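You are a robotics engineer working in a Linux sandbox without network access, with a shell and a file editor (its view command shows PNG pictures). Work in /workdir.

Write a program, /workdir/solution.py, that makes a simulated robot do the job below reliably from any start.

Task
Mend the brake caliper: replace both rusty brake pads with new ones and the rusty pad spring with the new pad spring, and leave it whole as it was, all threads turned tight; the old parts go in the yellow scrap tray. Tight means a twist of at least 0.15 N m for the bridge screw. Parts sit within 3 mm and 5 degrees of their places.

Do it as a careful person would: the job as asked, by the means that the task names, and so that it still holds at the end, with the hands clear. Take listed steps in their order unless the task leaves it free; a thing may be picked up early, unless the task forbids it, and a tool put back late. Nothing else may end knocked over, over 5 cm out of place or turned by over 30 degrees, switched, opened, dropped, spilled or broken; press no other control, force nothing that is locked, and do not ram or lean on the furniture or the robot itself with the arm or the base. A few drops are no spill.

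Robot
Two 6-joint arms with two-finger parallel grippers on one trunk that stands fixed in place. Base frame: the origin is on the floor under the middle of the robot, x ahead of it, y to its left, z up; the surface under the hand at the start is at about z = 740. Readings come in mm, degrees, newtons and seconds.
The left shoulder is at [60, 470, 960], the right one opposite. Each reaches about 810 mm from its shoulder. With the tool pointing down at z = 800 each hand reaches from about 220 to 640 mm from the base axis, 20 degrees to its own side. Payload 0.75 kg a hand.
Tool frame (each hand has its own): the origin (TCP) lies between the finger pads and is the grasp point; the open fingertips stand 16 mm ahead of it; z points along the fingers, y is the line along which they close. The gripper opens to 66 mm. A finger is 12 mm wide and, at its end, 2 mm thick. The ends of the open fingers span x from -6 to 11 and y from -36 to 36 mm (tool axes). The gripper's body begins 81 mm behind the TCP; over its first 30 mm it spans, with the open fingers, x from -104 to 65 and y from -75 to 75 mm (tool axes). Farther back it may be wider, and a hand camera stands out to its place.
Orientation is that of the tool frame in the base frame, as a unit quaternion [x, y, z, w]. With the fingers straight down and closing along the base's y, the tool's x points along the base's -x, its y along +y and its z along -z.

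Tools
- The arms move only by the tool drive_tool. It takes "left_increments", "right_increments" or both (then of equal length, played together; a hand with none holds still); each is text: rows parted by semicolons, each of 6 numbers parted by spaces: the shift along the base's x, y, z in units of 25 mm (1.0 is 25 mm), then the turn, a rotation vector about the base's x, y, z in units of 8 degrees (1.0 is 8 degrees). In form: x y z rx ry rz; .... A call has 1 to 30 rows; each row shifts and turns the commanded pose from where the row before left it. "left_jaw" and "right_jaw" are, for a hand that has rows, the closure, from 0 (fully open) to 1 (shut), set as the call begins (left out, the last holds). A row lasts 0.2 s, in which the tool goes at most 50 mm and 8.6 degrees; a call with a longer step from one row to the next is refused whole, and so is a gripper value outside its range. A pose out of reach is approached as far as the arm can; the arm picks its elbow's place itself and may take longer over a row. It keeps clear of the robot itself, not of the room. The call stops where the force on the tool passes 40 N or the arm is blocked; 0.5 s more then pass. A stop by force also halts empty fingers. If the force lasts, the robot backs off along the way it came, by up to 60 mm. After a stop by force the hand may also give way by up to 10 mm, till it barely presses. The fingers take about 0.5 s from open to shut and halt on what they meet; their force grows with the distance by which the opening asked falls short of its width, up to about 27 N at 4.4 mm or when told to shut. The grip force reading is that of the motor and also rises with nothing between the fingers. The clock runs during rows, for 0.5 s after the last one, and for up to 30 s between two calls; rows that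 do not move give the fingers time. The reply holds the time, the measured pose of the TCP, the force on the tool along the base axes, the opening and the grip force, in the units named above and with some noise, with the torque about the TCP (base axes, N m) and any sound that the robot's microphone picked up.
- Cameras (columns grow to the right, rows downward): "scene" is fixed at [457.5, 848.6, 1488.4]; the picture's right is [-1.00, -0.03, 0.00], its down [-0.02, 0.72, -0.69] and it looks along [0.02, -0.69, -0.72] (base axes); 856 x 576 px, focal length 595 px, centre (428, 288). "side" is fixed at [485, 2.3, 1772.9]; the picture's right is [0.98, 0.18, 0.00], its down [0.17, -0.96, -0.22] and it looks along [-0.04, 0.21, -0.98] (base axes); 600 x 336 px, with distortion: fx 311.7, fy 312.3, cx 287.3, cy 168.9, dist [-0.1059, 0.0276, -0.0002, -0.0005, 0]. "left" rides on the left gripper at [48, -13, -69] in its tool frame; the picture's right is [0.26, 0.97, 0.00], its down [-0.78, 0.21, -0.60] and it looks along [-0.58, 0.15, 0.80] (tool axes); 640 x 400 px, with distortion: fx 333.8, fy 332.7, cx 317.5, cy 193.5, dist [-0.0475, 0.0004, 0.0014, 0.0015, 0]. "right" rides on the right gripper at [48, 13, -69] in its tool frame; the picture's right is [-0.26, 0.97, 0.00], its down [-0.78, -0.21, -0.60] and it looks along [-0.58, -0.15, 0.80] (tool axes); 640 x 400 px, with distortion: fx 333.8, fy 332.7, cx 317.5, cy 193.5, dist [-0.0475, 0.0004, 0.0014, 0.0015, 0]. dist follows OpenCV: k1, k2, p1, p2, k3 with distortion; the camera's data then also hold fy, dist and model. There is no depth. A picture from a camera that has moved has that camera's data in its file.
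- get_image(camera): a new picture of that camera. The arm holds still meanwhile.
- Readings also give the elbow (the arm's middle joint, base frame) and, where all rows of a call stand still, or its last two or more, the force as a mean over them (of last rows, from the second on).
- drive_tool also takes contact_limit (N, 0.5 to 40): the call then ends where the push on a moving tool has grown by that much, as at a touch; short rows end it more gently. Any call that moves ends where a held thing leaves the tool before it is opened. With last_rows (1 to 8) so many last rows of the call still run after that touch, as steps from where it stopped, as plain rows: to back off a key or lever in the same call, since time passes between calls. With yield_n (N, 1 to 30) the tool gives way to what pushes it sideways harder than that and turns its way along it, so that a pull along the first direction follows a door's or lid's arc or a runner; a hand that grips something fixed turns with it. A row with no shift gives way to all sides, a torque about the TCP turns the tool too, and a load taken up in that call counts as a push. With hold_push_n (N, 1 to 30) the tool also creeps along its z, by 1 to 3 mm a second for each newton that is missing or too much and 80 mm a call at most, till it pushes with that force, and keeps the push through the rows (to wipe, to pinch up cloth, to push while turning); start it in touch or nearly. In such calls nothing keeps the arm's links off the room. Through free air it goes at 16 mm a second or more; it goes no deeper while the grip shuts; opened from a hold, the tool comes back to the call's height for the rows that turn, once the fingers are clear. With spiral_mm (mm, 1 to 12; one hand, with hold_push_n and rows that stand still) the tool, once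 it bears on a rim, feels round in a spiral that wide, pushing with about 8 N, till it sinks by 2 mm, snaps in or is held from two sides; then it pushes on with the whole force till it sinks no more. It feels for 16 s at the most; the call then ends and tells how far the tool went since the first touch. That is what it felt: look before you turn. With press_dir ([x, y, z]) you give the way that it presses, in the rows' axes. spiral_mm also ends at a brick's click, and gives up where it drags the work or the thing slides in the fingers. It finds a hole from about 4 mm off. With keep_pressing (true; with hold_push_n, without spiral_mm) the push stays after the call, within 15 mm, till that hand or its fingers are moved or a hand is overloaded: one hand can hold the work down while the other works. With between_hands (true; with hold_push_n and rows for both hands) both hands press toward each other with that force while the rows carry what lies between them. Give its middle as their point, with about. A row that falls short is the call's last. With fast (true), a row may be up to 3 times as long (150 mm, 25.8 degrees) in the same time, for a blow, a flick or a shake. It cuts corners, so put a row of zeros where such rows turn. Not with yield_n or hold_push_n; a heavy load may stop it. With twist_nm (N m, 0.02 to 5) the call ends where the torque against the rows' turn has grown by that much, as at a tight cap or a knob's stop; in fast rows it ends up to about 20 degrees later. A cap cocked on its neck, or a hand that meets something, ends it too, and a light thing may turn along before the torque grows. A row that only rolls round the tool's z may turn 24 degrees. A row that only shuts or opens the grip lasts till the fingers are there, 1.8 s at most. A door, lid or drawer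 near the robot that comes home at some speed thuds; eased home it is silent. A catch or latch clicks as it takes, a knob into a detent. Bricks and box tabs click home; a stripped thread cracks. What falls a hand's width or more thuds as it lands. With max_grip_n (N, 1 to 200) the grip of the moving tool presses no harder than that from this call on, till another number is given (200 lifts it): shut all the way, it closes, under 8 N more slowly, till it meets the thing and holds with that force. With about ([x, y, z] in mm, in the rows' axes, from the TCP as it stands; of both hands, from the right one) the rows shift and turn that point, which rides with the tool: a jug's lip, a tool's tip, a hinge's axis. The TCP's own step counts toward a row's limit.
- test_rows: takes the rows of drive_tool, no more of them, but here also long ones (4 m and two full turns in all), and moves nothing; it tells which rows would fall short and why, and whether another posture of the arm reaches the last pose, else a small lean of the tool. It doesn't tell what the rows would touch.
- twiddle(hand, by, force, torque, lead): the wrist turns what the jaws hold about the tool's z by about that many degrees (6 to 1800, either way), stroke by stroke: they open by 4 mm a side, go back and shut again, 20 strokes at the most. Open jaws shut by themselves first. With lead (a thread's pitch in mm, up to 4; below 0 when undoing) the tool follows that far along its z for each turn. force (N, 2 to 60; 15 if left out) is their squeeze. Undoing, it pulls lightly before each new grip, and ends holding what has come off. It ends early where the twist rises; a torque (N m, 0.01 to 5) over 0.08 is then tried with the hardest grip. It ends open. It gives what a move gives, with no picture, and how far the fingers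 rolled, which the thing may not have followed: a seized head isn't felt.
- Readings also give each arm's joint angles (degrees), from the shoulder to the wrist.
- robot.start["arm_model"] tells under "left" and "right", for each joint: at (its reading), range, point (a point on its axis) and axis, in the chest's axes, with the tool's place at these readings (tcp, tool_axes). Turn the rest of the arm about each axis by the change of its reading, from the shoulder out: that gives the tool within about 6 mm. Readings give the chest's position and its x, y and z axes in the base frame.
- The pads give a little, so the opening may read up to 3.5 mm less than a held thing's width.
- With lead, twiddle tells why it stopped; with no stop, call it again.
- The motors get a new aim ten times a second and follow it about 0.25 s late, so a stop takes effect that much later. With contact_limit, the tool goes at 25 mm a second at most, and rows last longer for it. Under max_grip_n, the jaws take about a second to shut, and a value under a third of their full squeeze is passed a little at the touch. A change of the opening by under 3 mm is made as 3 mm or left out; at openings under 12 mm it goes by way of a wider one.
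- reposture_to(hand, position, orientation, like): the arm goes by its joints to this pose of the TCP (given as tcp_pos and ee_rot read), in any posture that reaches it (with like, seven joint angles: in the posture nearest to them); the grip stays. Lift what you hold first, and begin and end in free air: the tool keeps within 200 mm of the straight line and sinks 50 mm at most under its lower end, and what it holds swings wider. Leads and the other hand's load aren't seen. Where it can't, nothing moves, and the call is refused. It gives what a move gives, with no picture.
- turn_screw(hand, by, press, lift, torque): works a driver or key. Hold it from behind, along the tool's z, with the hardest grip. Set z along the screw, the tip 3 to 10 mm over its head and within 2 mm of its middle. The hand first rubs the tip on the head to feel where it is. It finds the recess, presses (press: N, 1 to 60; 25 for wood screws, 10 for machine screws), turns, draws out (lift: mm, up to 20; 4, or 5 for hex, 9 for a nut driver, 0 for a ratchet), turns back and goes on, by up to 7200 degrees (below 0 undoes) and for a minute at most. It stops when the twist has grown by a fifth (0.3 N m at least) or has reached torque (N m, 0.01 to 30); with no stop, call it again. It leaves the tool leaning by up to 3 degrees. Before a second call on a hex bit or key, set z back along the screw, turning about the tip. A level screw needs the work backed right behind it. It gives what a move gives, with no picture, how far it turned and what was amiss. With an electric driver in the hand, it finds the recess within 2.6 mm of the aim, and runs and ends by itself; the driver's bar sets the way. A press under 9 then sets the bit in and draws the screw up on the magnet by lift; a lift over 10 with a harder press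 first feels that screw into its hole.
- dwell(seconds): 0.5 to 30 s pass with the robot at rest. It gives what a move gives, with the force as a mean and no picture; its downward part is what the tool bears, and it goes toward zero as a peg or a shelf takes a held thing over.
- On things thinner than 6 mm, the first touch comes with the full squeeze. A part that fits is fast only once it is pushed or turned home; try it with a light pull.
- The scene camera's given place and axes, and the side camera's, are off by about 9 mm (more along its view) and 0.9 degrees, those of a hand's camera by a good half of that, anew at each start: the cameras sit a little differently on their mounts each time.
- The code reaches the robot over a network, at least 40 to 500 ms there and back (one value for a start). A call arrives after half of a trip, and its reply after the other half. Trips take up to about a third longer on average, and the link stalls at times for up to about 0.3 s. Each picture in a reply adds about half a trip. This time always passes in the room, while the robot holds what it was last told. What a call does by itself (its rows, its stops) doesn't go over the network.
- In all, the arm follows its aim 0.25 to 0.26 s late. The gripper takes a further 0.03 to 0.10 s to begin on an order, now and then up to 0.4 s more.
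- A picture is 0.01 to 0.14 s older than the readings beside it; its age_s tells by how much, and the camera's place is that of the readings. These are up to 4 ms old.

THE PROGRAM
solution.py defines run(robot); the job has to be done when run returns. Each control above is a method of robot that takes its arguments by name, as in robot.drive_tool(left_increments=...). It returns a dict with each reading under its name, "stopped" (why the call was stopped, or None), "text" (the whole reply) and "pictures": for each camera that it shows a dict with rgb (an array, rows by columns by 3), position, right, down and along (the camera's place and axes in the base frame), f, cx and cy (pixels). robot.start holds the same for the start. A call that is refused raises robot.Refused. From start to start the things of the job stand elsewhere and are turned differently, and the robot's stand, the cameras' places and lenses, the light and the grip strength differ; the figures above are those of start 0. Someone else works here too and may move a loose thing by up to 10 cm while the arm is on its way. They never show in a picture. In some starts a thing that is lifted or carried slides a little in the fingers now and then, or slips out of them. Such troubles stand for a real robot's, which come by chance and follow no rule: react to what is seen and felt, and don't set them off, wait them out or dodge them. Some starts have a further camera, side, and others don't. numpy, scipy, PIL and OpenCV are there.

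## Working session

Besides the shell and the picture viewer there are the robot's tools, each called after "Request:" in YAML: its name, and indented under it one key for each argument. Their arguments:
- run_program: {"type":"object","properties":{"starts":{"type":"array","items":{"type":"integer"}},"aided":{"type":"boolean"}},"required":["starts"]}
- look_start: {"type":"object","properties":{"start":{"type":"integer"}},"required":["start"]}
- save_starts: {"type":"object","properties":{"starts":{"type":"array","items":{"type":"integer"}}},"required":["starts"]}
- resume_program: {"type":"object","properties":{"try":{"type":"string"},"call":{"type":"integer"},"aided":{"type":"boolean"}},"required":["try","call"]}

Start 0 reads:
time: 0.0
left_tcp_pos: [389.1, 393.9, 1100.0]
left_ee_rot: [0.001, 1.0, 0.001, -0.006]
left_wrist_force: [-0.2, 0.2, -0.6]
left_moment: [0.04, 0.08, 0.01]
left_finger_gap: 65.9
left_gripper_force: 0.1
left_joint angles: [12.9, -3.1, 0.0, 86.1, 0.1, 97.8, 12.8]
left_elbow: [102.0, 460.0, 1263.1]
right_tcp_pos: [288.7, -8.8, 1056.3]
right_ee_rot: [-0.003, 1.0, -0.008, -0.003]
right_wrist_force: [-0.8, -0.2, -0.2]
right_moment: [0.02, 0.03, 0.01]
right_finger_gap: 65.9
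right_gripper_force: 0.1
right_joint angles: [63.6, 39.1, 0.0, 31.3, 0.0, 110.6, 63.3]
right_elbow: [165.1, -258.8, 1154.8]
chest position: [-0.1, -0.2, 960.2]
chest axes: [[1.0, 0.0004, 0.0], [-0.0004, 1.0, 0.0], [0.0, 0.0, 1.0]]
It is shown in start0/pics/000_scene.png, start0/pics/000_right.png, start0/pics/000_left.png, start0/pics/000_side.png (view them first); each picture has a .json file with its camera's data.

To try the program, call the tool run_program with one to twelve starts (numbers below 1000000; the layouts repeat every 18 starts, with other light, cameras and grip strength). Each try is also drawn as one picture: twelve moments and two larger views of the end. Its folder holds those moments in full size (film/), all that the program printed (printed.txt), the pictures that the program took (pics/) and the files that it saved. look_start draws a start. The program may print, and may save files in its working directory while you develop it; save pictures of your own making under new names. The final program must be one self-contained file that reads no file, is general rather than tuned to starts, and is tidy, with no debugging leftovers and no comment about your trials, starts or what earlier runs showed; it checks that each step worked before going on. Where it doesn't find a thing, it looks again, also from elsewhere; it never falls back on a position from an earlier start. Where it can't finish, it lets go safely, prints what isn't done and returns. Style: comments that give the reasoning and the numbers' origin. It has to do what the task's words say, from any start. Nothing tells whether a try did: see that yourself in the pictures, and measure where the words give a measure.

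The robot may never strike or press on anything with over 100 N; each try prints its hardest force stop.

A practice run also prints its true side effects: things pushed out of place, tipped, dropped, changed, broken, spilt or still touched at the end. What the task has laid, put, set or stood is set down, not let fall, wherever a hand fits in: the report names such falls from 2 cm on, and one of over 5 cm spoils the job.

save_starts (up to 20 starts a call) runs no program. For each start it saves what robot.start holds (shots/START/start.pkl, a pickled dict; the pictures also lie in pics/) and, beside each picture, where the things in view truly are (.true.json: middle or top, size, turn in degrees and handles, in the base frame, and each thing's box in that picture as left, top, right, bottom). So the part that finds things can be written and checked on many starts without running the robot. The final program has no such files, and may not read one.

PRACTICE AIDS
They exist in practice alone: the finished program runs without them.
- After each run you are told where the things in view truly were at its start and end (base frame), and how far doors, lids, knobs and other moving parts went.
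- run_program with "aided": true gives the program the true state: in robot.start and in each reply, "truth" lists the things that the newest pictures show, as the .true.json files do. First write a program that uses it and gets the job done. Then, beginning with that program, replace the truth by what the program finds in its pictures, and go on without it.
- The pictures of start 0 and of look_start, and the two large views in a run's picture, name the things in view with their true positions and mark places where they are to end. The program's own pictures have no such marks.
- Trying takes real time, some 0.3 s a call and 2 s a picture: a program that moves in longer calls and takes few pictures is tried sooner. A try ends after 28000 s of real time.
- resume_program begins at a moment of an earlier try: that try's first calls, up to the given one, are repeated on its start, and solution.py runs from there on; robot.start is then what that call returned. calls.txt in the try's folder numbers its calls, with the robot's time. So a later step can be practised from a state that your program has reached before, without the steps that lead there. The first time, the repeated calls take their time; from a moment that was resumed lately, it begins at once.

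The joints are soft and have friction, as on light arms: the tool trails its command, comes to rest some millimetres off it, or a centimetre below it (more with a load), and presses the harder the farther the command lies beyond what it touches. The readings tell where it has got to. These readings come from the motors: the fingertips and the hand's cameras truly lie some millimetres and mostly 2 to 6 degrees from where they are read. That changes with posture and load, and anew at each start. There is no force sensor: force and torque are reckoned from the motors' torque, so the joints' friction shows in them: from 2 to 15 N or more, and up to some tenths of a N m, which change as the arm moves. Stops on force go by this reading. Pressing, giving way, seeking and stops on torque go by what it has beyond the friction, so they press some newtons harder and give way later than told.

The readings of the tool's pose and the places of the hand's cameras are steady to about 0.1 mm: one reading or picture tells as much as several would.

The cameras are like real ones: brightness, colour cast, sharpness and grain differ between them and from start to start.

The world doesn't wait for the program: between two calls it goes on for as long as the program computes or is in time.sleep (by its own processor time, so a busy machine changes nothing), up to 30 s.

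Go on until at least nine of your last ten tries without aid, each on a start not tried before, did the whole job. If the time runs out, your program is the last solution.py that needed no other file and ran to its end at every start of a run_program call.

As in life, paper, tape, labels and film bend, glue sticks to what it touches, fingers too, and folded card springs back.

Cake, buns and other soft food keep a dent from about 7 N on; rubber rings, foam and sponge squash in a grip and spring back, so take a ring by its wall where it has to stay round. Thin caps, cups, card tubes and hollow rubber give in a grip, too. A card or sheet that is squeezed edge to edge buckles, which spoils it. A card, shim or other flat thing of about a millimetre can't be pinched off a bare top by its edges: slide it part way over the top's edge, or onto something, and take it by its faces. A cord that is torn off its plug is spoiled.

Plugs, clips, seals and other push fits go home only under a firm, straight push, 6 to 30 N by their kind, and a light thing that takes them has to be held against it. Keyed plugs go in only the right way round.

```bash
cd /workdir; ls -laR . | head -50; for f in start0/pics/*.json; do echo $f; cat $f; echo; done; nproc; free -g; python3 --version
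```

```text
.:
total 16
drwxr-xr-x  4 agent agent 4096 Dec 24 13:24 .
drwxr-xr-x 22 root  root  4096 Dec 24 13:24 ..
drwxr-xr-x  2 agent agent 4096 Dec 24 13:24 pics
drwxr-xr-x  3 agent agent 4096 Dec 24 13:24 start0

./pics:
total 8
drwxr-xr-x 2 agent agent 4096 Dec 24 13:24 .
drwxr-xr-x 4 agent agent 4096 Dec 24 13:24 ..

./start0:
total 12
drwxr-xr-x 3 agent agent 4096 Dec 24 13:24 .
drwxr-xr-x 4 agent agent 4096 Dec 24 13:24 ..
drwxr-xr-x 2 agent agent 4096 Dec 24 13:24 pics

./start0/pics:
total 1804
drwxr-xr-x 2 agent agent   4096 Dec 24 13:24 .
drwxr-xr-x 3 agent agent   4096 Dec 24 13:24 ..
-rw-r--r-- 1 agent agent    273 Jan  1  1970 000_left.json
-rw-r--r-- 1 agent agent 419098 Jan  1  1970 000_left.png
-rw-r--r-- 1 agent agent    273 Jan  1  1970 000_right.json
-rw-r--r-- 1 agent agent 327559 Jan  1  1970 000_right.png
-rw-r--r-- 1 agent agent    194 Jan  1  1970 000_scene.json
-rw-r--r-- 1 agent agent 790615 Jan  1  1970 000_scene.png
-rw-r--r-- 1 agent agent    272 Jan  1  1970 000_side.json
-rw-r--r-- 1 agent agent 276000 Jan  1  1970 000_side.png
start0/pics/000_left.json
{"position": [342.9, 381.2, 1169.5], "right": [-0.2542, 0.9671, 0.0052], "down": [0.784, 0.2029, 0.5866], "along": [0.5663, 0.1532, -0.8099], "f": 333.8, "cx": 317.5, "cy": 193.5, "fy": 332.7, "dist": [-0.0475, 0.0004, 0.0014, 0.0015, 0], "model": "radial", "age_s": 0.036}
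start0/pics/000_right.json
{"position": [242.3, 4.2, 1126.0], "right": [0.2519, 0.9676, -0.0161], "down": [0.781, -0.1935, 0.5937], "along": [0.5714, -0.1622, -0.8045], "f": 333.8, "cx": 317.5, "cy": 193.5, "fy": 332.7, "dist": [-0.0475, 0.0004, 0.0014, 0.0015, 0], "model": "radial", "age_s": 0.042}
start0/pics/000_scene.json
{"position": [457.5, 848.6, 1488.4], "right": [-0.9997, -0.0259, 0.0], "down": [-0.0186, 0.7198, -0.694], "along": [0.0179, -0.6937, -0.72], "f": 594.8, "cx": 428.0, "cy": 288.0, "age_s": 0.063}
start0/pics/000_side.json
{"position": [485.0, 2.3, 1772.9], "right": [0.9846, 0.1751, 0.0], "down": [0.1709, -0.9612, -0.2164], "along": [-0.0379, 0.2131, -0.9763], "f": 311.7, "cx": 287.3, "cy": 168.9, "fy": 312.3, "dist": [-0.1059, 0.0276, -0.0002, -0.0005, 0], "model": "radial", "age_s": 0.09}
2
               total        used        free      shared  buff/cache   available
Mem:               3           0           3           0           0           3
Swap:              0           0           0
Python 3.13.15
```

View /workdir/start0/pics/000_scene.png

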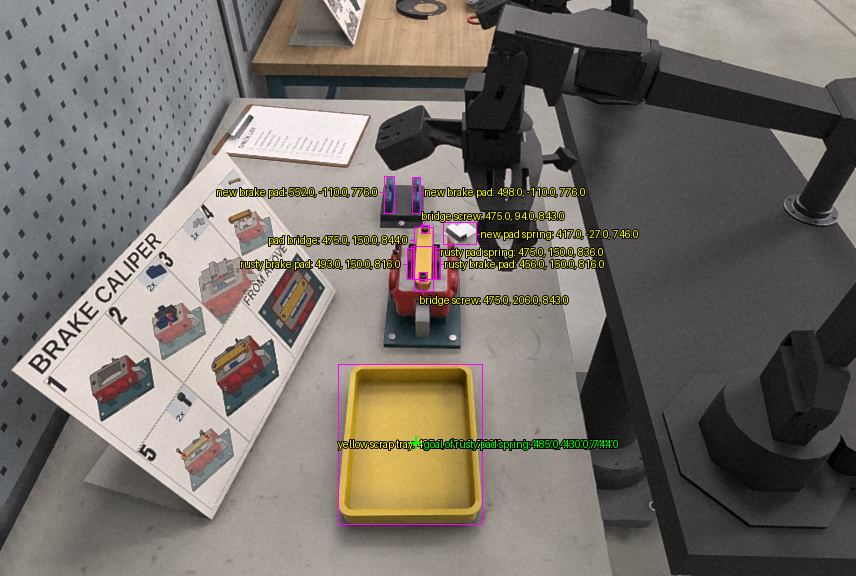

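View /workdir/start0/pics/000_right.png

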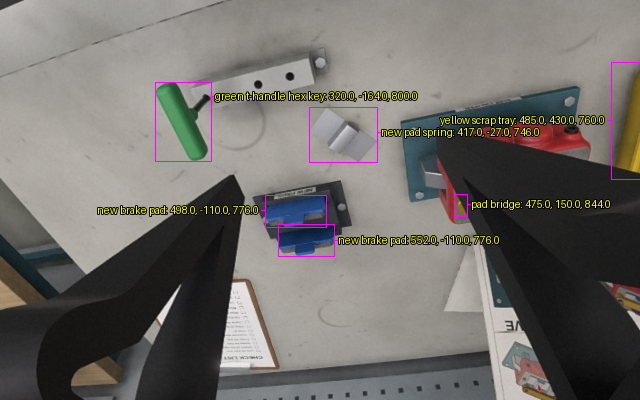

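View /workdir/start0/pics/000_left.png

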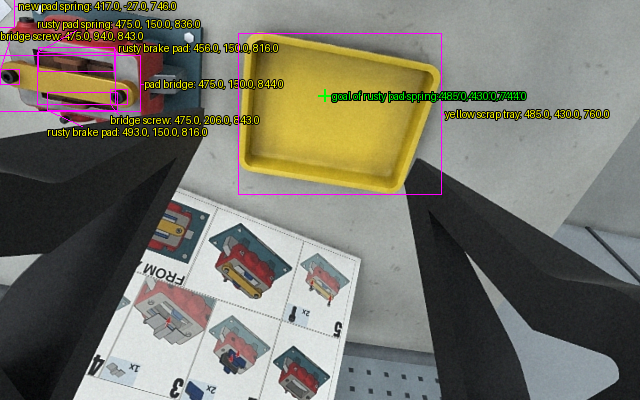

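View /workdir/start0/pics/000_side.png

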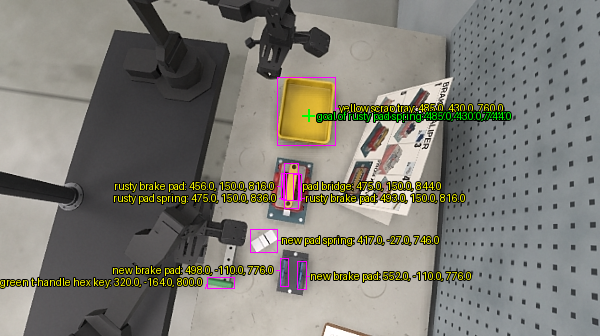

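Request:
save_starts:
  starts: [0,1,2,3,4,5,6,7,8,9,10,11,12,13,14,15,16,17]

```text
shots/0: start.pkl, pics/000_scene.true.json, pics/000_right.true.json, pics/000_left.true.json, pics/000_side.true.json
shots/1: start.pkl, pics/000_scene.true.json, pics/000_right.true.json, pics/000_left.true.json, pics/000_side.true.json
shots/2: start.pkl, pics/000_scene.true.json, pics/000_right.true.json, pics/000_left.true.json, pics/000_side.true.json
shots/3: start.pkl, pics/000_scene.true.json, pics/000_right.true.json, pics/000_left.true.json, pics/000_side.true.json
shots/4: start.pkl, pics/000_scene.true.json, pics/000_right.true.json, pics/000_left.true.json, pics/000_side.true.json
shots/5: start.pkl, pics/000_scene.true.json, pics/000_right.true.json, pics/000_left.true.json, pics/000_side.true.json
shots/6: start.pkl, pics/000_scene.true.json, pics/000_right.true.json, pics/000_left.true.json, pics/000_side.true.json
shots/7: start.pkl, pics/000_scene.true.json, pics/000_right.true.json, pics/000_left.true.json, pics/000_side.true.json
shots/8: start.pkl, pics/000_scene.true.json, pics/000_right.true.json, pics/000_left.true.json, pics/000_side.true.json
shots/9: start.pkl, pics/000_scene.true.json, pics/000_right.true.json, pics/000_left.true.json, pics/000_side.true.json
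shots/10: start.pkl, pics/000_scene.true.json, pics/000_right.true.json, pics/000_left.true.json, pics/000_side.true.json
shots/11: start.pkl, pics/000_scene.true.json, pics/000_right.true.json, pics/000_left.true.json, pics/000_side.true.json
shots/12: start.pkl, pics/000_scene.true.json, pics/000_right.true.json, pics/000_left.true.json, pics/000_side.true.json
shots/13: start.pkl, pics/000_scene.true.json, pics/000_right.true.json, pics/000_left.true.json, pics/000_side.true.json
shots/14: start.pkl, pics/000_scene.true.json, pics/000_right.true.json, pics/000_left.true.json, pics/000_side.true.json
shots/15: start.pkl, pics/000_scene.true.json, pics/000_right.true.json, pics/000_left.true.json, pics/000_side.true.json
shots/16: start.pkl, pics/000_scene.true.json, pics/000_right.true.json, pics/000_left.true.json, pics/000_side.true.json
shots/17: start.pkl, pics/000_scene.true.json, pics/000_right.true.json, pics/000_left.true.json, pics/000_side.true.json
```

```bash
cd /workdir; ls shots/0 shots/0/pics; cat shots/0/pics/000_side.true.json; echo; python3 -c "
import pickle
d=pickle.load(open('shots/0/start.pkl','rb'))
for k,v in d.items():
    if k=='pictures':
        for c,p in v.items(): print(c,{kk:(vv if kk!='rgb' else vv.shape) for kk,vv in p.items()})
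    else: print(k,':',v)
"; pip list 2>/dev/null
```

```text
shots/0:
pics
start.pkl

shots/0/pics:
000_left.json
000_left.png
000_left.true.json
000_right.json
000_right.png
000_right.true.json
000_scene.json
000_scene.png
000_scene.true.json
000_side.json
000_side.png
000_side.true.json
{"time_s": 0.0, "things": [{"name": "new brake pad", "centre": [498.0, -110.0, 776.0], "size": [82.0, 14.0, 64.0], "yaw": -90.0, "tilt": 0, "foot_top_z": [744.0, 808.0], "box": [280, 258, 288, 286]}, {"name": "new brake pad", "centre": [552.0, -110.0, 776.0], "size": [82.0, 14.0, 64.0], "yaw": -90.0, "tilt": 0, "foot_top_z": [744.0, 808.0], "box": [297, 261, 306, 289]}, {"name": "new pad spring", "centre": [417.0, -27.0, 746.0], "size": [80.0, 38.0, 13.0], "yaw": 41.0, "tilt": 0, "foot_top_z": [740.0, 753.0], "box": [250, 229, 277, 252]}, {"name": "pad bridge", "centre": [475.0, 150.0, 844.0], "size": [138.0, 26.0, 16.0], "yaw": -90.0, "tilt": 0, "foot_top_z": [836.0, 852.0], "box": [284, 163, 298, 208]}, {"name": "bridge screw", "centre": [475.0, 206.0, 843.0], "size": [13.0, 13.0, 33.0], "yaw": -90.0, "tilt": 0, "foot_top_z": [827.0, 860.0]}, {"name": "bridge screw", "centre": [475.0, 94.0, 843.0], "size": [13.0, 13.0, 33.0], "yaw": -90.0, "tilt": 0, "foot_top_z": [827.0, 860.0]}, {"name": "rusty brake pad", "centre": [456.0, 150.0, 816.0], "size": [82.0, 14.0, 64.0], "yaw": -90.0, "tilt": 0, "foot_top_z": [784.0, 848.0], "box": [281, 173, 286, 199]}, {"name": "rusty brake pad", "centre": [493.0, 150.0, 816.0], "size": [82.0, 14.0, 64.0], "yaw": 90.0, "tilt": 0, "foot_top_z": [784.0, 848.0], "box": [293, 174, 301, 200]}, {"name": "rusty pad spring", "centre": [475.0, 150.0, 836.0], "size": [80.0, 38.0, 13.0], "yaw": -90.0, "tilt": 0, "foot_top_z": [830.0, 843.0], "box": [283, 173, 299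, 200]}, {"name": "scrap", "top": [485.0, 430.0, 744.0], "size": [212.0, 162.0], "yaw": -88.0}, {"name": "green t-handle hex key", "centre": [320.0, -164.0, 800.0], "size": [76.0, 18.0, 112.0], "yaw": -180.0, "tilt": 0, "foot_top_z": [744.0, 856.0], "box": [207, 277, 234, 288]}, {"name": "yellow scrap tray", "centre": [485.0, 430.0, 760.0], "size": [220.0, 170.0, 40.0], "yaw": -88.0, "tilt": 0, "foot_top_z": [740.0, 780.0], "box": [277, 77, 335, 145]}]}
stopped : None
text : time: 0.0
left_tcp_pos: [389.1, 393.9, 1100.0]
left_ee_rot: [0.001, 1.0, 0.001, -0.006]
left_wrist_force: [-0.2, 0.2, -0.6]
left_moment: [0.04, 0.08, 0.01]
left_finger_gap: 65.9
left_gripper_force: 0.1
left_joint angles: [12.9, -3.1, 0.0, 86.1, 0.1, 97.8, 12.8]
left_elbow: [102.0, 460.0, 1263.1]
right_tcp_pos: [288.7, -8.8, 1056.3]
right_ee_rot: [-0.003, 1.0, -0.008, -0.003]
right_wrist_force: [-0.8, -0.2, -0.2]
right_moment: [0.02, 0.03, 0.01]
right_finger_gap: 65.9
right_gripper_force: 0.1
right_joint angles: [63.6, 39.1, 0.0, 31.3, 0.0, 110.6, 63.3]
right_elbow: [165.1, -258.8, 1154.8]
chest position: [-0.1, -0.2, 960.2]
chest axes: [[1.0, 0.0004, 0.0], [-0.0004, 1.0, 0.0], [0.0, 0.0, 1.0]]
time : 0.0
left_tcp_pos : [389.1, 393.9, 1100.0]
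left_ee_rot : [0.001, 1.0, 0.001, -0.006]
left_wrist_force : [-0.2, 0.2, -0.6]
left_moment : [0.04, 0.08, 0.01]
left_finger_gap : 65.9
left_gripper_force : 0.1
left_joint angles : [12.9, -3.1, 0.0, 86.1, 0.1, 97.8, 12.8]
left_elbow : [102.0, 460.0, 1263.1]
right_tcp_pos : [288.7, -8.8, 1056.3]
right_ee_rot : [-0.003, 1.0, -0.008, -0.003]
right_wrist_force : [-0.8, -0.2, -0.2]
right_moment : [0.02, 0.03, 0.01]
right_finger_gap : 65.9
right_gripper_force : 0.1
right_joint angles : [63.6, 39.1, 0.0, 31.3, 0.0, 110.6, 63.3]
right_elbow : [165.1, -258.8, 1154.8]
chest position : [-0.1, -0.2, 960.2]
chest axes : [[1.0, 0.0004, 0.0], [-0.0004, 1.0, 0.0], [0.0, 0.0, 1.0]]
scene {'position': array([ 457.5,  848.6, 1488.4]), 'right': array([-0.9997, -0.0259,  0.    ]), 'down': array([-0.0186,  0.7198, -0.694 ]), 'along': array([ 0.0179, -0.6937, -0.72  ]), 'f': 594.8, 'cx': 428.0, 'cy': 288.0, 'age_s': 0.063, 'rgb': (576, 856, 3)}
right {'position': array([ 242.3,    4.2, 1126. ]), 'right': array([ 0.2519,  0.9676, -0.0161]), 'down': array([ 0.781 , -0.1935,  0.5937]), 'along': array([ 0.5714, -0.1622, -0.8045]), 'f': 333.8, 'cx': 317.5, 'cy': 193.5, 'fy': 332.7, 'dist': array([-0.0475,  0.0004,  0.0014,  0.0015,  0.    ]), 'model': 'radial', 'age_s': 0.042, 'rgb': (400, 640, 3)}
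left {'position': array([ 342.9,  381.2, 1169.5]), 'right': array([-0.2542,  0.9671,  0.0052]), 'down': array([0.784 , 0.2029, 0.5866]), 'along': array([ 0.5663,  0.1532, -0.8099]), 'f': 333.8, 'cx': 317.5, 'cy': 193.5, 'fy': 332.7, 'dist': array([-0.0475,  0.0004,  0.0014,  0.0015,  0.    ]), 'model': 'radial', 'age_s': 0.036, 'rgb': (400, 640, 3)}
side {'position': array([ 485. ,    2.3, 1772.9]), 'right': array([0.9846, 0.1751, 0.    ]), 'down': array([ 0.1709, -0.9612, -0.2164]), 'along': array([-0.0379,  0.2131, -0.9763]), 'f': 311.7, 'cx': 287.3, 'cy': 168.9, 'fy': 312.3, 'dist': array([-0.1059,  0.0276, -0.0002, -0.0005,  0.    ]), 'model': 'radial', 'age_s': 0.09, 'rgb': (336, 600, 3)}
arm_model : {'left': {'at': [12.94, -3.13, 0.0, 86.07, 0.11, 97.85, 12.83], 'range': [[-175.0, 175.0], [-104.0, 70.0], [0.0, 0.0], [2.0, 178.0], [-175.0, 175.0], [-105.0, 126.0], [-175.0, 175.0]], 'point': [[60.0, 470.0, -48.0], [60.0, 470.0, 0.0], [60.0, 470.0, 0.0], [102.0, 460.4, 302.8], [295.4, 415.9, 327.4], [392.1, 393.7, 339.7], [390.7, 393.8, 235.0]], 'axis': [[0.0, 0.0, -1.0], [0.2239, 0.9746, 0.0], [0.0, 0.0, 0.0], [0.2239, 0.9746, 0.0], [-0.9672, 0.2222, -0.123], [0.2241, 0.9746, -0.0018], [0.0137, -0.0013, 0.9999]], 'slides': [False, False, False, False, False, False, False], 'tcp': [389.5, 394.0, 140.0], 'tool_axes': [[-0.9999, 0.0013, 0.0129], [0.0014, 1.0, 0.0013], [-0.0129, 0.0013, -0.9999]]}, 'right': {'at': [63.61, 39.06, 0.0, 31.35, 0.02, 110.58, 63.28], 'range': [[-175.0, 175.0], [-104.0, 70.0], [0.0, 0.0], [2.0, 178.0], [-175.0, 175.0], [-105.0, 126.0], [-175.0, 175.0]], 'point': [[60.0, -470.0, -48.1], [60.0, -470.0, 0.0], [60.0, -470.0, 0.0], [164.6, -259.3, 195.4], [248.3, -90.5, 262.5], [290.2, -6.1, 296.1], [289.4, -7.7, 191.3]], 'axis': [[0.0, 0.0, 1.0],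 [-0.8958, 0.4445, 0.0], [0.0, 0.0, 0.0], [-0.8958, 0.4445, 0.0], [0.4188, 0.8439, 0.3354], [-0.8958, 0.4444, 0.0004], [-0.008, -0.0153, -0.9999]], 'slides': [False, False, False, False, False, False, False], 'tcp': [288.7, -9.1, 96.3], 'tool_axes': [[-1.0, -0.0049, 0.0073], [-0.005, 0.9999, -0.0152], [-0.0072, -0.0153, -0.9999]]}}
```

```bash
cd /workdir; cat > summ.py <<'E'
import pickle,json,glob,numpy as np
for s in range(18):
    d=pickle.load(open(f'shots/{s}/start.pkl','rb'))
    T={}
    for f in glob.glob(f'shots/{s}/pics/*.true.json'):
        for t in json.load(open(f))['things']:
            if 'centre' in t: T[(t['name'],tuple(t['centre']))]=t
    print('==',s,list(d['pictures']),d['left_tcp_pos'],d['right_tcp_pos'],d['chest position'],d['pictures']['scene']['position'], d['pictures'].get('side',{}).get('position'))
    o=[]
    for k in sorted(T):
        t=T[k]
        if t['name'] in('bridge screw','rusty pad spring'): continue
        o.append(f"{t['name'].replace('brake ','').replace('t-handle hex ','')[:12]} {[int(x) for x in t['centre']]} y{t['yaw']:.0f}"+(f" {[int(x) for x in t['size']]}" if s<3 else ''))
    print('   ','; '.join(o))
E
python3 summ.py; python3 -c "
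import cv2,scipy,numpy,PIL;print(cv2.__version__,scipy.__version__,numpy.__version__,PIL.__version__)
import importlib
for m in ['torch','sklearn','matplotlib','mujoco','numba','skimage']:
    try: importlib.import_module(m); print(m,'ok')
    except Exception as e: print(m,'no')
"; which gcc g++ cc
```

```text
== 0 ['scene', 'right', 'left', 'side'] [389.1, 393.9, 1100.0] [288.7, -8.8, 1056.3] [-0.1, -0.2, 960.2] [ 457.5  848.6 1488.4] [ 485.     2.3 1772.9]
    green key [320, -164, 800] y-180 [76, 18, 112]; new pad [498, -110, 776] y-90 [82, 14, 64]; new pad [552, -110, 776] y-90 [82, 14, 64]; new pad spri [417, -27, 746] y41 [80, 38, 13]; pad bridge [475, 150, 844] y-90 [138, 26, 16]; rusty pad [456, 150, 816] y-90 [82, 14, 64]; rusty pad [493, 150, 816] y90 [82, 14, 64]; yellow scrap [485, 430, 760] y-88 [220, 170, 40]
== 1 ['scene', 'right', 'left', 'side'] [286.3, 33.7, 1062.2] [378.5, -231.3, 1038.2] [0.2, -0.1, 959.8] [ 291.1 1094.8 1974.1] [ 538.5  -22.5 1781.1]
    green key [320, -464, 800] y-180 [76, 18, 112]; new pad [498, -410, 776] y-90 [82, 14, 64]; new pad [552, -410, 776] y-90 [82, 14, 64]; new pad spri [593, -133, 746] y-68 [80, 38, 13]; pad bridge [475, -150, 844] y-90 [138, 26, 16]; rusty pad [456, -150, 816] y-90 [82, 14, 64]; rusty pad [494, -150, 816] y90 [82, 14, 64]; yellow scrap [485, 130, 760] y-88 [220, 170, 40]
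== 2 ['scene', 'right', 'left', 'side'] [297.9, 191.4, 1085.2] [349.8, -686.3, 989.0] [0.0, 0.1, 960.1] [ 221.3 -740.9 1738.9] [ 181.1 -101.8 1940.1]
    green key [320, -264, 800] y-180 [76, 18, 112]; new pad [498, -210, 776] y-90 [82, 14, 64]; new pad [552, -210, 776] y-90 [82, 14, 64]; new pad spri [699, -262, 746] y-103 [80, 38, 13]; pad bridge [475, 50, 844] y-90 [138, 26, 16]; rusty pad [456, 50, 816] y-90 [82, 14, 64]; rusty pad [494, 50, 816] y90 [82, 14, 64]; yellow scrap [485, 330, 760] y-88 [220, 170, 40]
== 3 ['scene', 'right', 'left', 'side'] [436.1, 341.2, 1061.3] [348.5, -52.9, 995.7] [-0.1, 0.0, 960.1] [ 169.9  768.7 1369.6] [ 123.6   29.  1722.8]
    caliper leaf [719, 161, 873] y-95; green key [320, -264, 800] y-180; new pad [498, -210, 776] y-90; new pad [552, -210, 776] y-90; new pad spri [322, 9, 746] y88; pad bridge [475, 50, 844] y-90; rusty pad [456, 50, 816] y-90; rusty pad [494, 50, 816] y90; yellow scrap [485, 330, 760] y-88
== 4 ['scene', 'right', 'left', 'side'] [316.2, 158.1, 1071.1] [339.6, -94.3, 1025.3] [-0.1, 0.2, 960.1] [ -57.1  960.3 1588.5] [ 507.9   33.2 1775.5]
    green key [320, -264, 800] y-180; new pad [498, -210, 776] y-90; new pad [552, -210, 776] y-90; new pad spri [430, -100, 746] y155; pad bridge [475, 50, 844] y-90; rusty pad [456, 50, 816] y-90; rusty pad [494, 50, 816] y90; yellow scrap [485, 330, 760] y-88
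== 5 ['scene', 'right', 'left', 'side'] [275.4, 87.7, 1074.5] [266.4, -110.9, 1083.1] [0.0, 0.0, 960.1] [  23.5 -890.8 1610.7] [ 280.8 -121.9 1756.4]
    green key [320, -364, 800] y-180; new pad [498, -310, 776] y-90; new pad [552, -310, 776] y-90; new pad spri [435, -272, 746] y76; pad bridge [475, -50, 844] y-90; rusty pad [456, -50, 816] y-90; rusty pad [494, -50, 816] y90; yellow scrap [485, 230, 760] y-88
== 6 ['scene', 'right', 'left', 'side'] [375.2, 181.7, 996.6] [332.5, -116.9, 996.8] [-0.1, -0.2, 960.0] [ 695.4 -612.8 1343. ] [ 118.7  770.2 1343.3]
    caliper leaf [699, 202, 873] y-87; green key [320, -264, 800] y-180; new pad [498, -210, 776] y-90; new pad [552, -210, 776] y-90; new pad spri [417, -237, 746] y118; pad bridge [475, 50, 844] y-90; rusty pad [456, 50, 816] y-90; rusty pad [494, 50, 816] y90; yellow scrap [485, 330, 760] y-88
== 7 ['scene', 'right', 'left', 'side'] [347.1, 232.7, 1040.8] [345.2, -69.2, 995.4] [0.2, 0.1, 959.9] [ 753.2 -488.4 1447.3] [ 188.1   -8.9 1738.9]
    caliper leaf [729, -30, 873] y-96; green key [320, -264, 800] y-180; new pad [498, -210, 776] y-90; new pad [552, -210, 776] y-90; new pad spri [375, 91, 746] y59; pad bridge [475, 50, 844] y-90; rusty pad [456, 50, 816] y-90; rusty pad [494, 50, 816] y90; yellow scrap [485, 330, 760] y-88
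== 8 ['scene', 'right', 'left', 'side'] [358.1, 216.0, 1052.6] [344.4, -74.5, 996.4] [0.2, -0.2, 960.0] [ 248.2  781.  1385.6] [ 630.8  217.9 1745.9]
    caliper leaf [743, 10, 873] y-93; green key [320, -264, 800] y-180; new pad [498, -210, 776] y-90; new pad [552, -210, 776] y-90; new pad spri [415, -166, 746] y22; pad bridge [475, 50, 844] y-90; rusty pad [456, 50, 816] y-90; rusty pad [494, 50, 816] y90; yellow scrap [485, 330, 760] y-88
== 9 ['scene', 'right', 'left', 'side'] [346.6, 63.5, 996.2] [337.0, -247.2, 1088.8] [0.1, -0.1, 960.0] [ -64.2 -952.5 2130.7] [ 271.7   86.  1739.6]
    green key [370, -414, 800] y-180; new pad [548, -360, 776] y-90; new pad [602, -360, 776] y-90; new pad spri [412, -190, 746] y88; pad bridge [525, -100, 844] y-90; rusty pad [507, -100, 816] y-90; rusty pad [544, -100, 816] y90; yellow scrap [535, 180, 760] y-88
== 10 ['scene', 'right', 'left', 'side'] [309.5, 171.3, 1077.7] [337.5, -98.7, 996.1] [0.0, -0.1, 959.9] [ 177.4  735.8 1404. ] [ 546.9   87.  1780.7]
    green key [320, -264, 800] y-180; new pad [498, -210, 776] y-90; new pad [552, -210, 776] y-90; new pad spri [374, -112, 746] y-60; pad bridge [475, 50, 844] y-90; rusty pad [456, 50, 816] y-90; rusty pad [494, 50, 816] y90; yellow scrap [485, 330, 760] y-88
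== 11 ['scene', 'right', 'left', 'side'] [318.2, 153.7, 1022.1] [324.6, -137.5, 1044.6] [-0.1, -0.1, 960.0] [ 118.8  968.8 1545.7] [ 219.9  -37.3 1753.5]
    green key [320, -364, 800] y-180; new pad [498, -310, 776] y-90; new pad [552, -310, 776] y-90; new pad spri [348, -5, 746] y63; pad bridge [475, -50, 844] y-90; rusty pad [456, -50, 816] y-90; rusty pad [494, -50, 816] y90; yellow scrap [485, 230, 760] y-88
== 12 ['scene', 'right', 'left', 'side'] [320.2, 149.5, 1038.7] [317.3, -154.1, 1036.9] [-0.1, -0.1, 960.1] [ 415.1 -649.3 1507. ] [ 126.2 -121.3 1718.4]
    green key [320, -364, 800] y-180; new pad [498, -310, 776] y-90; new pad [552, -310, 776] y-90; new pad spri [389, -192, 746] y111; pad bridge [475, -50, 844] y-90; rusty pad [456, -50, 816] y-90; rusty pad [494, -50, 816] y90; yellow scrap [485, 230, 760] y-88
== 13 ['scene', 'right', 'left', 'side'] [338.3, 100.9, 1031.0] [309.3, -170.3, 1109.6] [-0.1, -0.0, 960.0] [  59.1 -892.6 1646.4] [ 181.8  112.3 1737.6]
    caliper leaf [713, 114, 873] y-86; green key [320, -364, 800] y-180; new pad [498, -310, 776] y-90; new pad [552, -310, 776] y-90; new pad spri [368, -48, 746] y-74; pad bridge [475, -50, 844] y-90; rusty pad [456, -50, 816] y-90; rusty pad [494, -50, 816] y90; yellow scrap [485, 230, 760] y-88
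== 14 ['scene', 'right', 'left', 'side'] [279.1, 71.6, 1071.9] [411.8, -290.0, 1061.8] [-0.0, 0.1, 960.0] [ 355.   974.2 1520.4] [ 306.9  146.7 1731.4]
    green key [370, -414, 800] y-180; new pad [548, -360, 776] y-90; new pad [602, -360, 776] y-90; new pad spri [347, -152, 746] y-110; pad bridge [525, -100, 844] y-90; rusty pad [506, -100, 816] y-90; rusty pad [544, -100, 816] y90; yellow scrap [535, 180, 760] y-88
== 15 ['scene', 'right', 'left', 'side'] [306.3, 176.8, 1086.9] [335.9, -106.7, 996.5] [-0.2, -0.2, 960.0] [ 223.1  811.5 1374.2] [ 250.1  158.7 1797.8]
    green key [370, -214, 800] y-180; new pad [548, -160, 776] y-90; new pad [602, -160, 776] y-90; new pad spri [456, -286, 746] y57; pad bridge [525, 100, 844] y-90; rusty pad [506, 100, 816] y-90; rusty pad [544, 100, 816] y90
== 16 ['scene', 'right', 'left', 'side'] [277.7, 80.0, 1051.7] [310.8, -168.4, 1053.4] [-0.1, 0.4, 960.1] [ 243.   659.5 1423. ] [ 174.7   74.1 1744.3]
    green key [320, -364, 800] y-180; new pad [498, -310, 776] y-90; new pad [552, -310, 776] y-90; new pad spri [605, -332, 746] y-88; pad bridge [475, -50, 844] y-90; rusty pad [456, -50, 816] y-90; rusty pad [494, -50, 816] y90; yellow scrap [485, 230, 760] y-88
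== 17 ['scene', 'right', 'left', 'side'] [293.6, 197.7, 1121.3] [280.6, -63.3, 1070.2] [-0.1, 0.1, 959.8] [ 203.1 -388.7 1660.5] [ 458.6  156.4 1847.6]
    green key [320, -264, 800] y-180; new pad [498, -210, 776] y-90; new pad [552, -210, 776] y-90; new pad spri [707, -195, 746] y125; pad bridge [475, 50, 844] y-90; rusty pad [456, 50, 816] y-90; rusty pad [493, 50, 816] y90; yellow scrap [485, 330, 760] y-88
4.12.0 1.16.1 2.3.5 12.3.0
torch no
sklearn no
matplotlib no
mujoco ok
numba no
skimage nowhich: no gcc in (/usr/local/sbin:/usr/local/bin:/usr/sbin:/usr/bin:/sbin:/bin)
which: no g++ in (/usr/local/sbin:/usr/local/bin:/usr/sbin:/usr/bin:/sbin:/bin)
which: no cc in (/usr/local/sbin:/usr/local/bin:/usr/sbin:/usr/bin:/sbin:/bin)
```

```bash
cd /workdir; mkdir -p v; cat > mont.py <<'E'
import sys,cv2,numpy as np
def mont(ims,cols,w,labels=None):
    out=[]
    for i,im in enumerate(ims):
        if isinstance(im,str): im=cv2.imread(im)
        s=w/im.shape[1]; im=cv2.resize(im,(w,int(round(im.shape[0]*s))),interpolation=cv2.INTER_AREA if s<1 else cv2.INTER_CUBIC)
        if labels: cv2.putText(im,str(labels[i]),(4,16),0,0.55,(0,255,255),2)
        out.append(im)
    h=max(o.shape[0] for o in out)
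    out=[np.pad(o,((0,h-o.shape[0]),(0,0),(0,0))) for o in out]
    while len(out)%cols: out.append(np.zeros_like(out[0]))
    return np.vstack([np.hstack(out[i:i+cols]) for i in range(0,len(out),cols)])
if __name__=='__main__':
    o=sys.argv[1];cols=int(sys.argv[2]);w=int(sys.argv[3]);fs=sys.argv[4:]
    cv2.imwrite(o,mont(fs,cols,w,[f.split('/')[-1][:-4] if not f.startswith('shots') else f.split('/')[1] for f in fs]))
E
python3 mont.py v/a.png 3 600 shots/{1,2,3,5,6,7,9,13,15}/pics/000_scene.png
```

```text
(no output)
```

View /workdir/v/a.png

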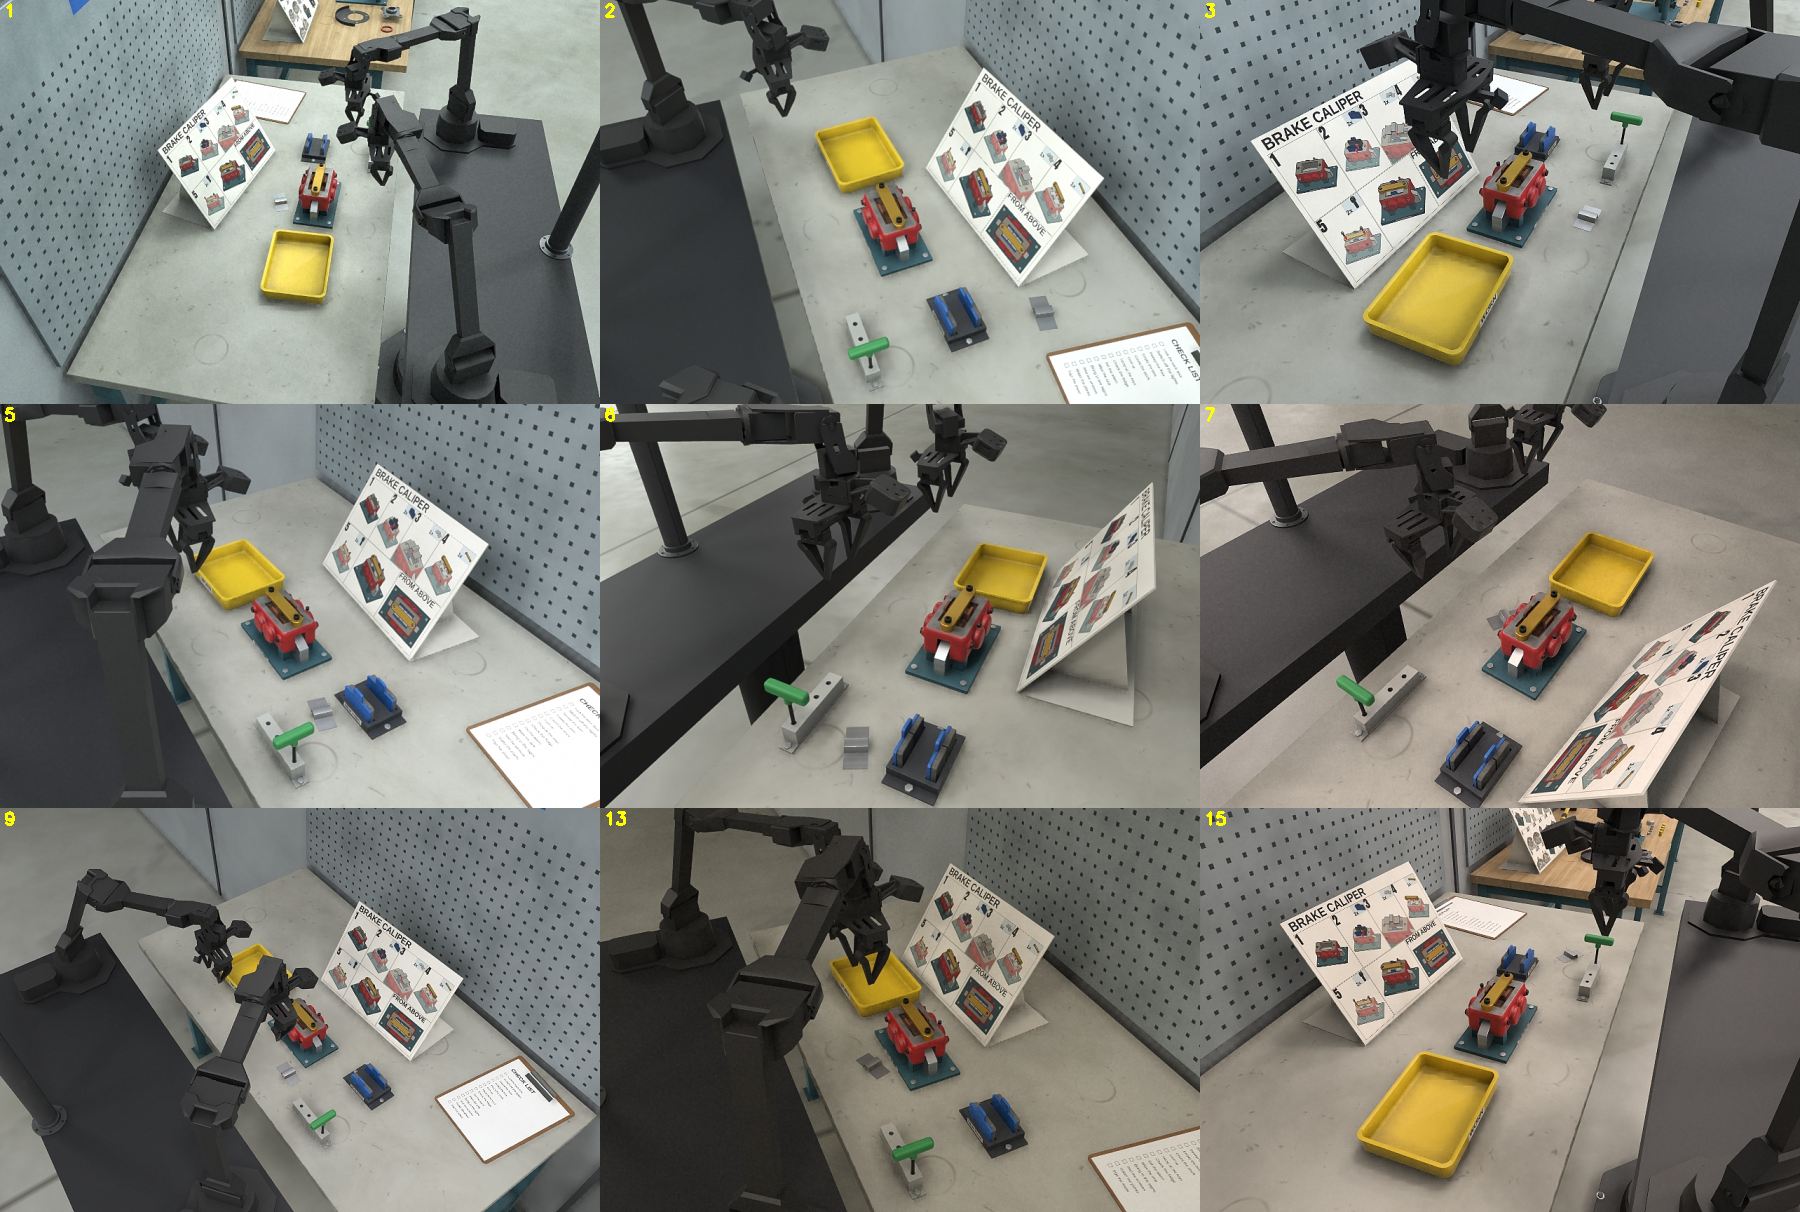

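```bash
cd /workdir; cat > lib0.py <<'E'
import numpy as np, pickle, time
from scipy.spatial.transform import Rotation as Rot
def Rz(d): return Rot.from_euler('z',d,degrees=True).as_matrix()
def Ry(d): return Rot.from_euler('y',d,degrees=True).as_matrix()
def Rx(d): return Rot.from_euler('x',d,degrees=True).as_matrix()
DOWN=np.diag([-1.,1,-1])
class A:
    def __init__(s,robot,hand):
        s.r=robot;s.h=hand;s.last=robot.start
        s.p,s.R=s.read()
    def read(s):
        return np.array(s.last[s.h+'_tcp_pos'],float),Rot.from_quat(s.last[s.h+'_ee_rot']).as_matrix()
    def go(s,p,R=None,step=25,jaw=None,rest=1,**kw):
        p=np.array(p,float);R=s.R if R is None else R
        d=p-s.p;w=Rot.from_matrix(R@s.R.T).as_rotvec(degrees=True)
        n=int(max(1,np.ceil(np.linalg.norm(d)/step),np.ceil(np.linalg.norm(w)/8)))
        rows=[' '.join('%.5f'%x for x in np.r_[d/25/n,w/8/n])]*n+['0 0 0 0 0 0']*rest
        if jaw is not None: kw[s.h+'_jaw']=jaw
        for i in range(0,len(rows),30):
            s.last=s.r.drive_tool(**{s.h+'_increments':';'.join(rows[i:i+30])},**kw)
        s.p,s.R=p,R
        q,Q=s.read()
        print(s.h,'t',s.last['time'],'cmd',p.round(1),'err',(q-p).round(1),Rot.from_matrix(Q@R.T).as_rotvec(degrees=True).round(2),'F',s.last[s.h+'_wrist_force'],'gap',s.last[s.h+'_finger_gap'],s.last['stopped'],list(s.last.get('pictures',{})))
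        return s.last
E
cat lib0.py > solution.py; cat >> solution.py <<'E'
def run(robot):
    a=A(robot,'right'); l=A(robot,'left')
    print(dir(robot))
    l.go([300,520,1100],DOWN)
    r=a.go([475,50,960],DOWN)
    print(r['text']); print(r.keys())
    r=robot.get_image(camera='right'); print(r['text']); print(r.keys())
    a.go([485,50,900],DOWN); robot.get_image(camera='right')
    a.go([475,50,910],Rz(90)@DOWN); robot.get_image(camera='right')
    a.go([475,50,910],Rz(45)@DOWN); robot.get_image(camera='right')
    a.go([430,50,910],Ry(-25)@DOWN); robot.get_image(camera='right')
    a.go([520,0,960],Ry(-50)@DOWN); robot.get_image(camera='right')
    a.go([520,120,960],Ry(-50)@DOWN); robot.get_image(camera='right')
    a.go([525,-210,900],DOWN)
    a.go([525,-210,850],DOWN); robot.get_image(camera='right')
    a.go([525,-210,850],Rz(90)@DOWN); robot.get_image(camera='right')
    a.go([430,-100,810],Rz(45)@DOWN); robot.get_image(camera='right')
    a.go([430,-100,920],Rz(45)@DOWN)
    a.go([320,-230,900],Rz(90)@DOWN); robot.get_image(camera='right')
    a.go([320,-230,900],Rz(0)@DOWN); robot.get_image(camera='right')
    a.go([320,-230,900],jaw=1,rest=4); robot.get_image(camera='right')
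E
```

```text
(no output)
```

Request:
run_program:
  starts: [4]
  aided: true

```text
start 4: the program ran to its end; ended at 51 s after 29 calls; force stops 0; side effects: none; picture: runs/002_start4/film.png
truly, at the start (base frame, mm): new brake pad middle [498.0, -210.0, 776.0], turned -90.0 degrees; new brake pad middle [552.0, -210.0, 776.0], turned -90.0 degrees; new pad spring middle [430.0, -100.0, 746.0], turned 155.0 degrees; pad bridge middle [475.0, 50.0, 844.0], turned -90.0 degrees; bridge screw middle [475.0, 106.0, 843.0], turned -90.0 degrees; bridge screw middle [475.0, -6.0, 843.0], turned -90.0 degrees; rusty brake pad middle [456.0, 50.0, 816.0], turned -90.0 degrees; rusty brake pad middle [494.0, 50.0, 816.0], turned 90.0 degrees; rusty pad spring middle [475.0, 50.0, 836.0], turned -90.0 degrees; scrap top [485.0, 330.0, 744.0], turned -88.0 degrees; green t-handle hex key middle [320.0, -264.0, 800.0], turned -180.0 degrees; yellow scrap tray middle [485.0, 330.0, 760.0], turned -88.0 degrees
truly, at the end (base frame, mm): new brake pad middle [498.0, -210.0, 776.0], turned -90.0 degrees; new brake pad middle [552.0, -210.0, 776.0], turned -90.0 degrees; new pad spring middle [430.0, -100.0, 746.0], turned 155.0 degrees; pad bridge middle [475.0, 50.0, 844.0], turned -90.0 degrees; bridge screw middle [475.0, 106.0, 843.0], turned -90.0 degrees; bridge screw middle [475.0, -6.0, 843.0], turned -90.0 degrees; rusty brake pad middle [456.0, 50.0, 816.0], turned -90.0 degrees; rusty brake pad middle [494.0, 50.0, 816.0], turned 90.0 degrees; rusty pad spring middle [475.0, 50.0, 836.0], turned -90.0 degrees; scrap top [485.0, 330.0, 744.0], turned -88.0 degrees; green t-handle hex key middle [320.0, -264.0, 800.0], turned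 -180.0 degrees; yellow scrap tray middle [485.0, 330.0, 760.0], turned -88.0 degrees

right_elbow: [229.0, -248.8, 1086.1]
right hand out of reach, approached as far as the arm can: row 5 (row 5: the arm is stretched; short by 23.0 mm and 0.0 degrees)
right joints allow a turn about the tool's z of: [120.0, -220.0]
chest position: [-0.1, 0.2, 960.1]
chest axes: [[1.0, 0.0, 0.0], [0.0, 1.0, 0.0], [0.0, 0.0, 1.0]]
dict_keys(['stopped', 'text', 'time', 'left_tcp_pos', 'left_ee_rot', 'left_wrist_force', 'left_moment', 'left_finger_gap', 'left_gripper_force', 'left_joint angles', 'left_elbow', 'right_tcp_pos', 'right_ee_rot', 'right_wrist_force', 'right_moment', 'right_finger_gap', 'right_gripper_force', 'right_joint angles', 'right_elbow', 'right hand out of reach, approached as far as the arm can', "right joints allow a turn about the tool's z of", 'chest position', 'chest axes', 'truth', 'pictures'])
taken
dict_keys(['stopped', 'text', 'taken', 'truth', 'pictures'])
right t 8.3 cmd [485.  50. 900.] err [-78.1 -80.9  23.6] [-1.26  1.03  0.34] F [8.0, 9.7, -0.3] gap 66.0 None []
right t 12.4 cmd [475.  50. 910.] err [-75.9 -82.5  20.8] [-1.86  2.19 -0.16] F [3.8, 4.0, -3.5] gap 66.0 None []
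right t 15.5 cmd [475.  50. 910.] err [-75.7 -82.1  21.5] [-1.12  1.52  0.28] F [0.5, -0.1, -5.0] gap 66.0 None []
right t 18.7 cmd [430.  50. 910.] err [-76.2 -81.   24. ] [-1.52  0.76  0.49] F [8.6, 16.5, -0.9] gap 66.0 None []
right t 21.4 cmd [520.   0. 960.] err [-77.6 -79.2  25.7] [-1.36  1.07  0.76] F [8.3, 13.9, -1.1] gap 66.0 None []
right t 24.1 cmd [520. 120. 960.] err [-76.  -80.2  32.2] [-0.6   0.46  0.73] F [-8.3, -20.3, -2.8] gap 66.0 None []
right t 28.6 cmd [ 525. -210.  900.] err [-76.4 -80.   34.6] [0.23 0.69 0.23] F [4.8, 1.3, 0.8] gap 66.0 None []
right t 30.2 cmd [ 525. -210.  850.] err [-76.8 -80.7  40.8] [0.46 0.   0.34] F [1.6, 0.4, 4.1] gap 66.0 None []
right t 34.4 cmd [ 525. -210.  850.] err [-79.2 -81.2  36.8] [0.   1.62 0.  ] F [-8.7, -3.9, -0.3] gap 66.0 None []
right t 37.4 cmd [ 430. -100.  810.] err [-74.6 -80.3  40.1] [0.44 0.43 0.28] F [1.2, 1.5, 5.2] gap 66.0 None []
right t 40.2 cmd [ 430. -100.  920.] err [-76.8 -82.7  27.5] [-0.85  1.76  0.43] F [2.0, 1.1, -6.1] gap 66.0 None []
right t 42.8 cmd [ 320. -230.  900.] err [-76.  -80.8  38.9] [-0.41  1.54  0.32] F [6.8, 6.2, 0.2] gap 66.0 None []
right t 47.0 cmd [ 320. -230.  900.] err [-75.5 -81.3  39. ] [0.   0.23 0.11] F [6.9, 6.0, 2.6] gap 66.0 None []
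right t 50.1 cmd [ 320. -230.  900.] err [-75.5 -81.4  38.6] [-0.11  0.11  0.23] F [4.7, 2.7, -0.1] gap 0.0 None []
```

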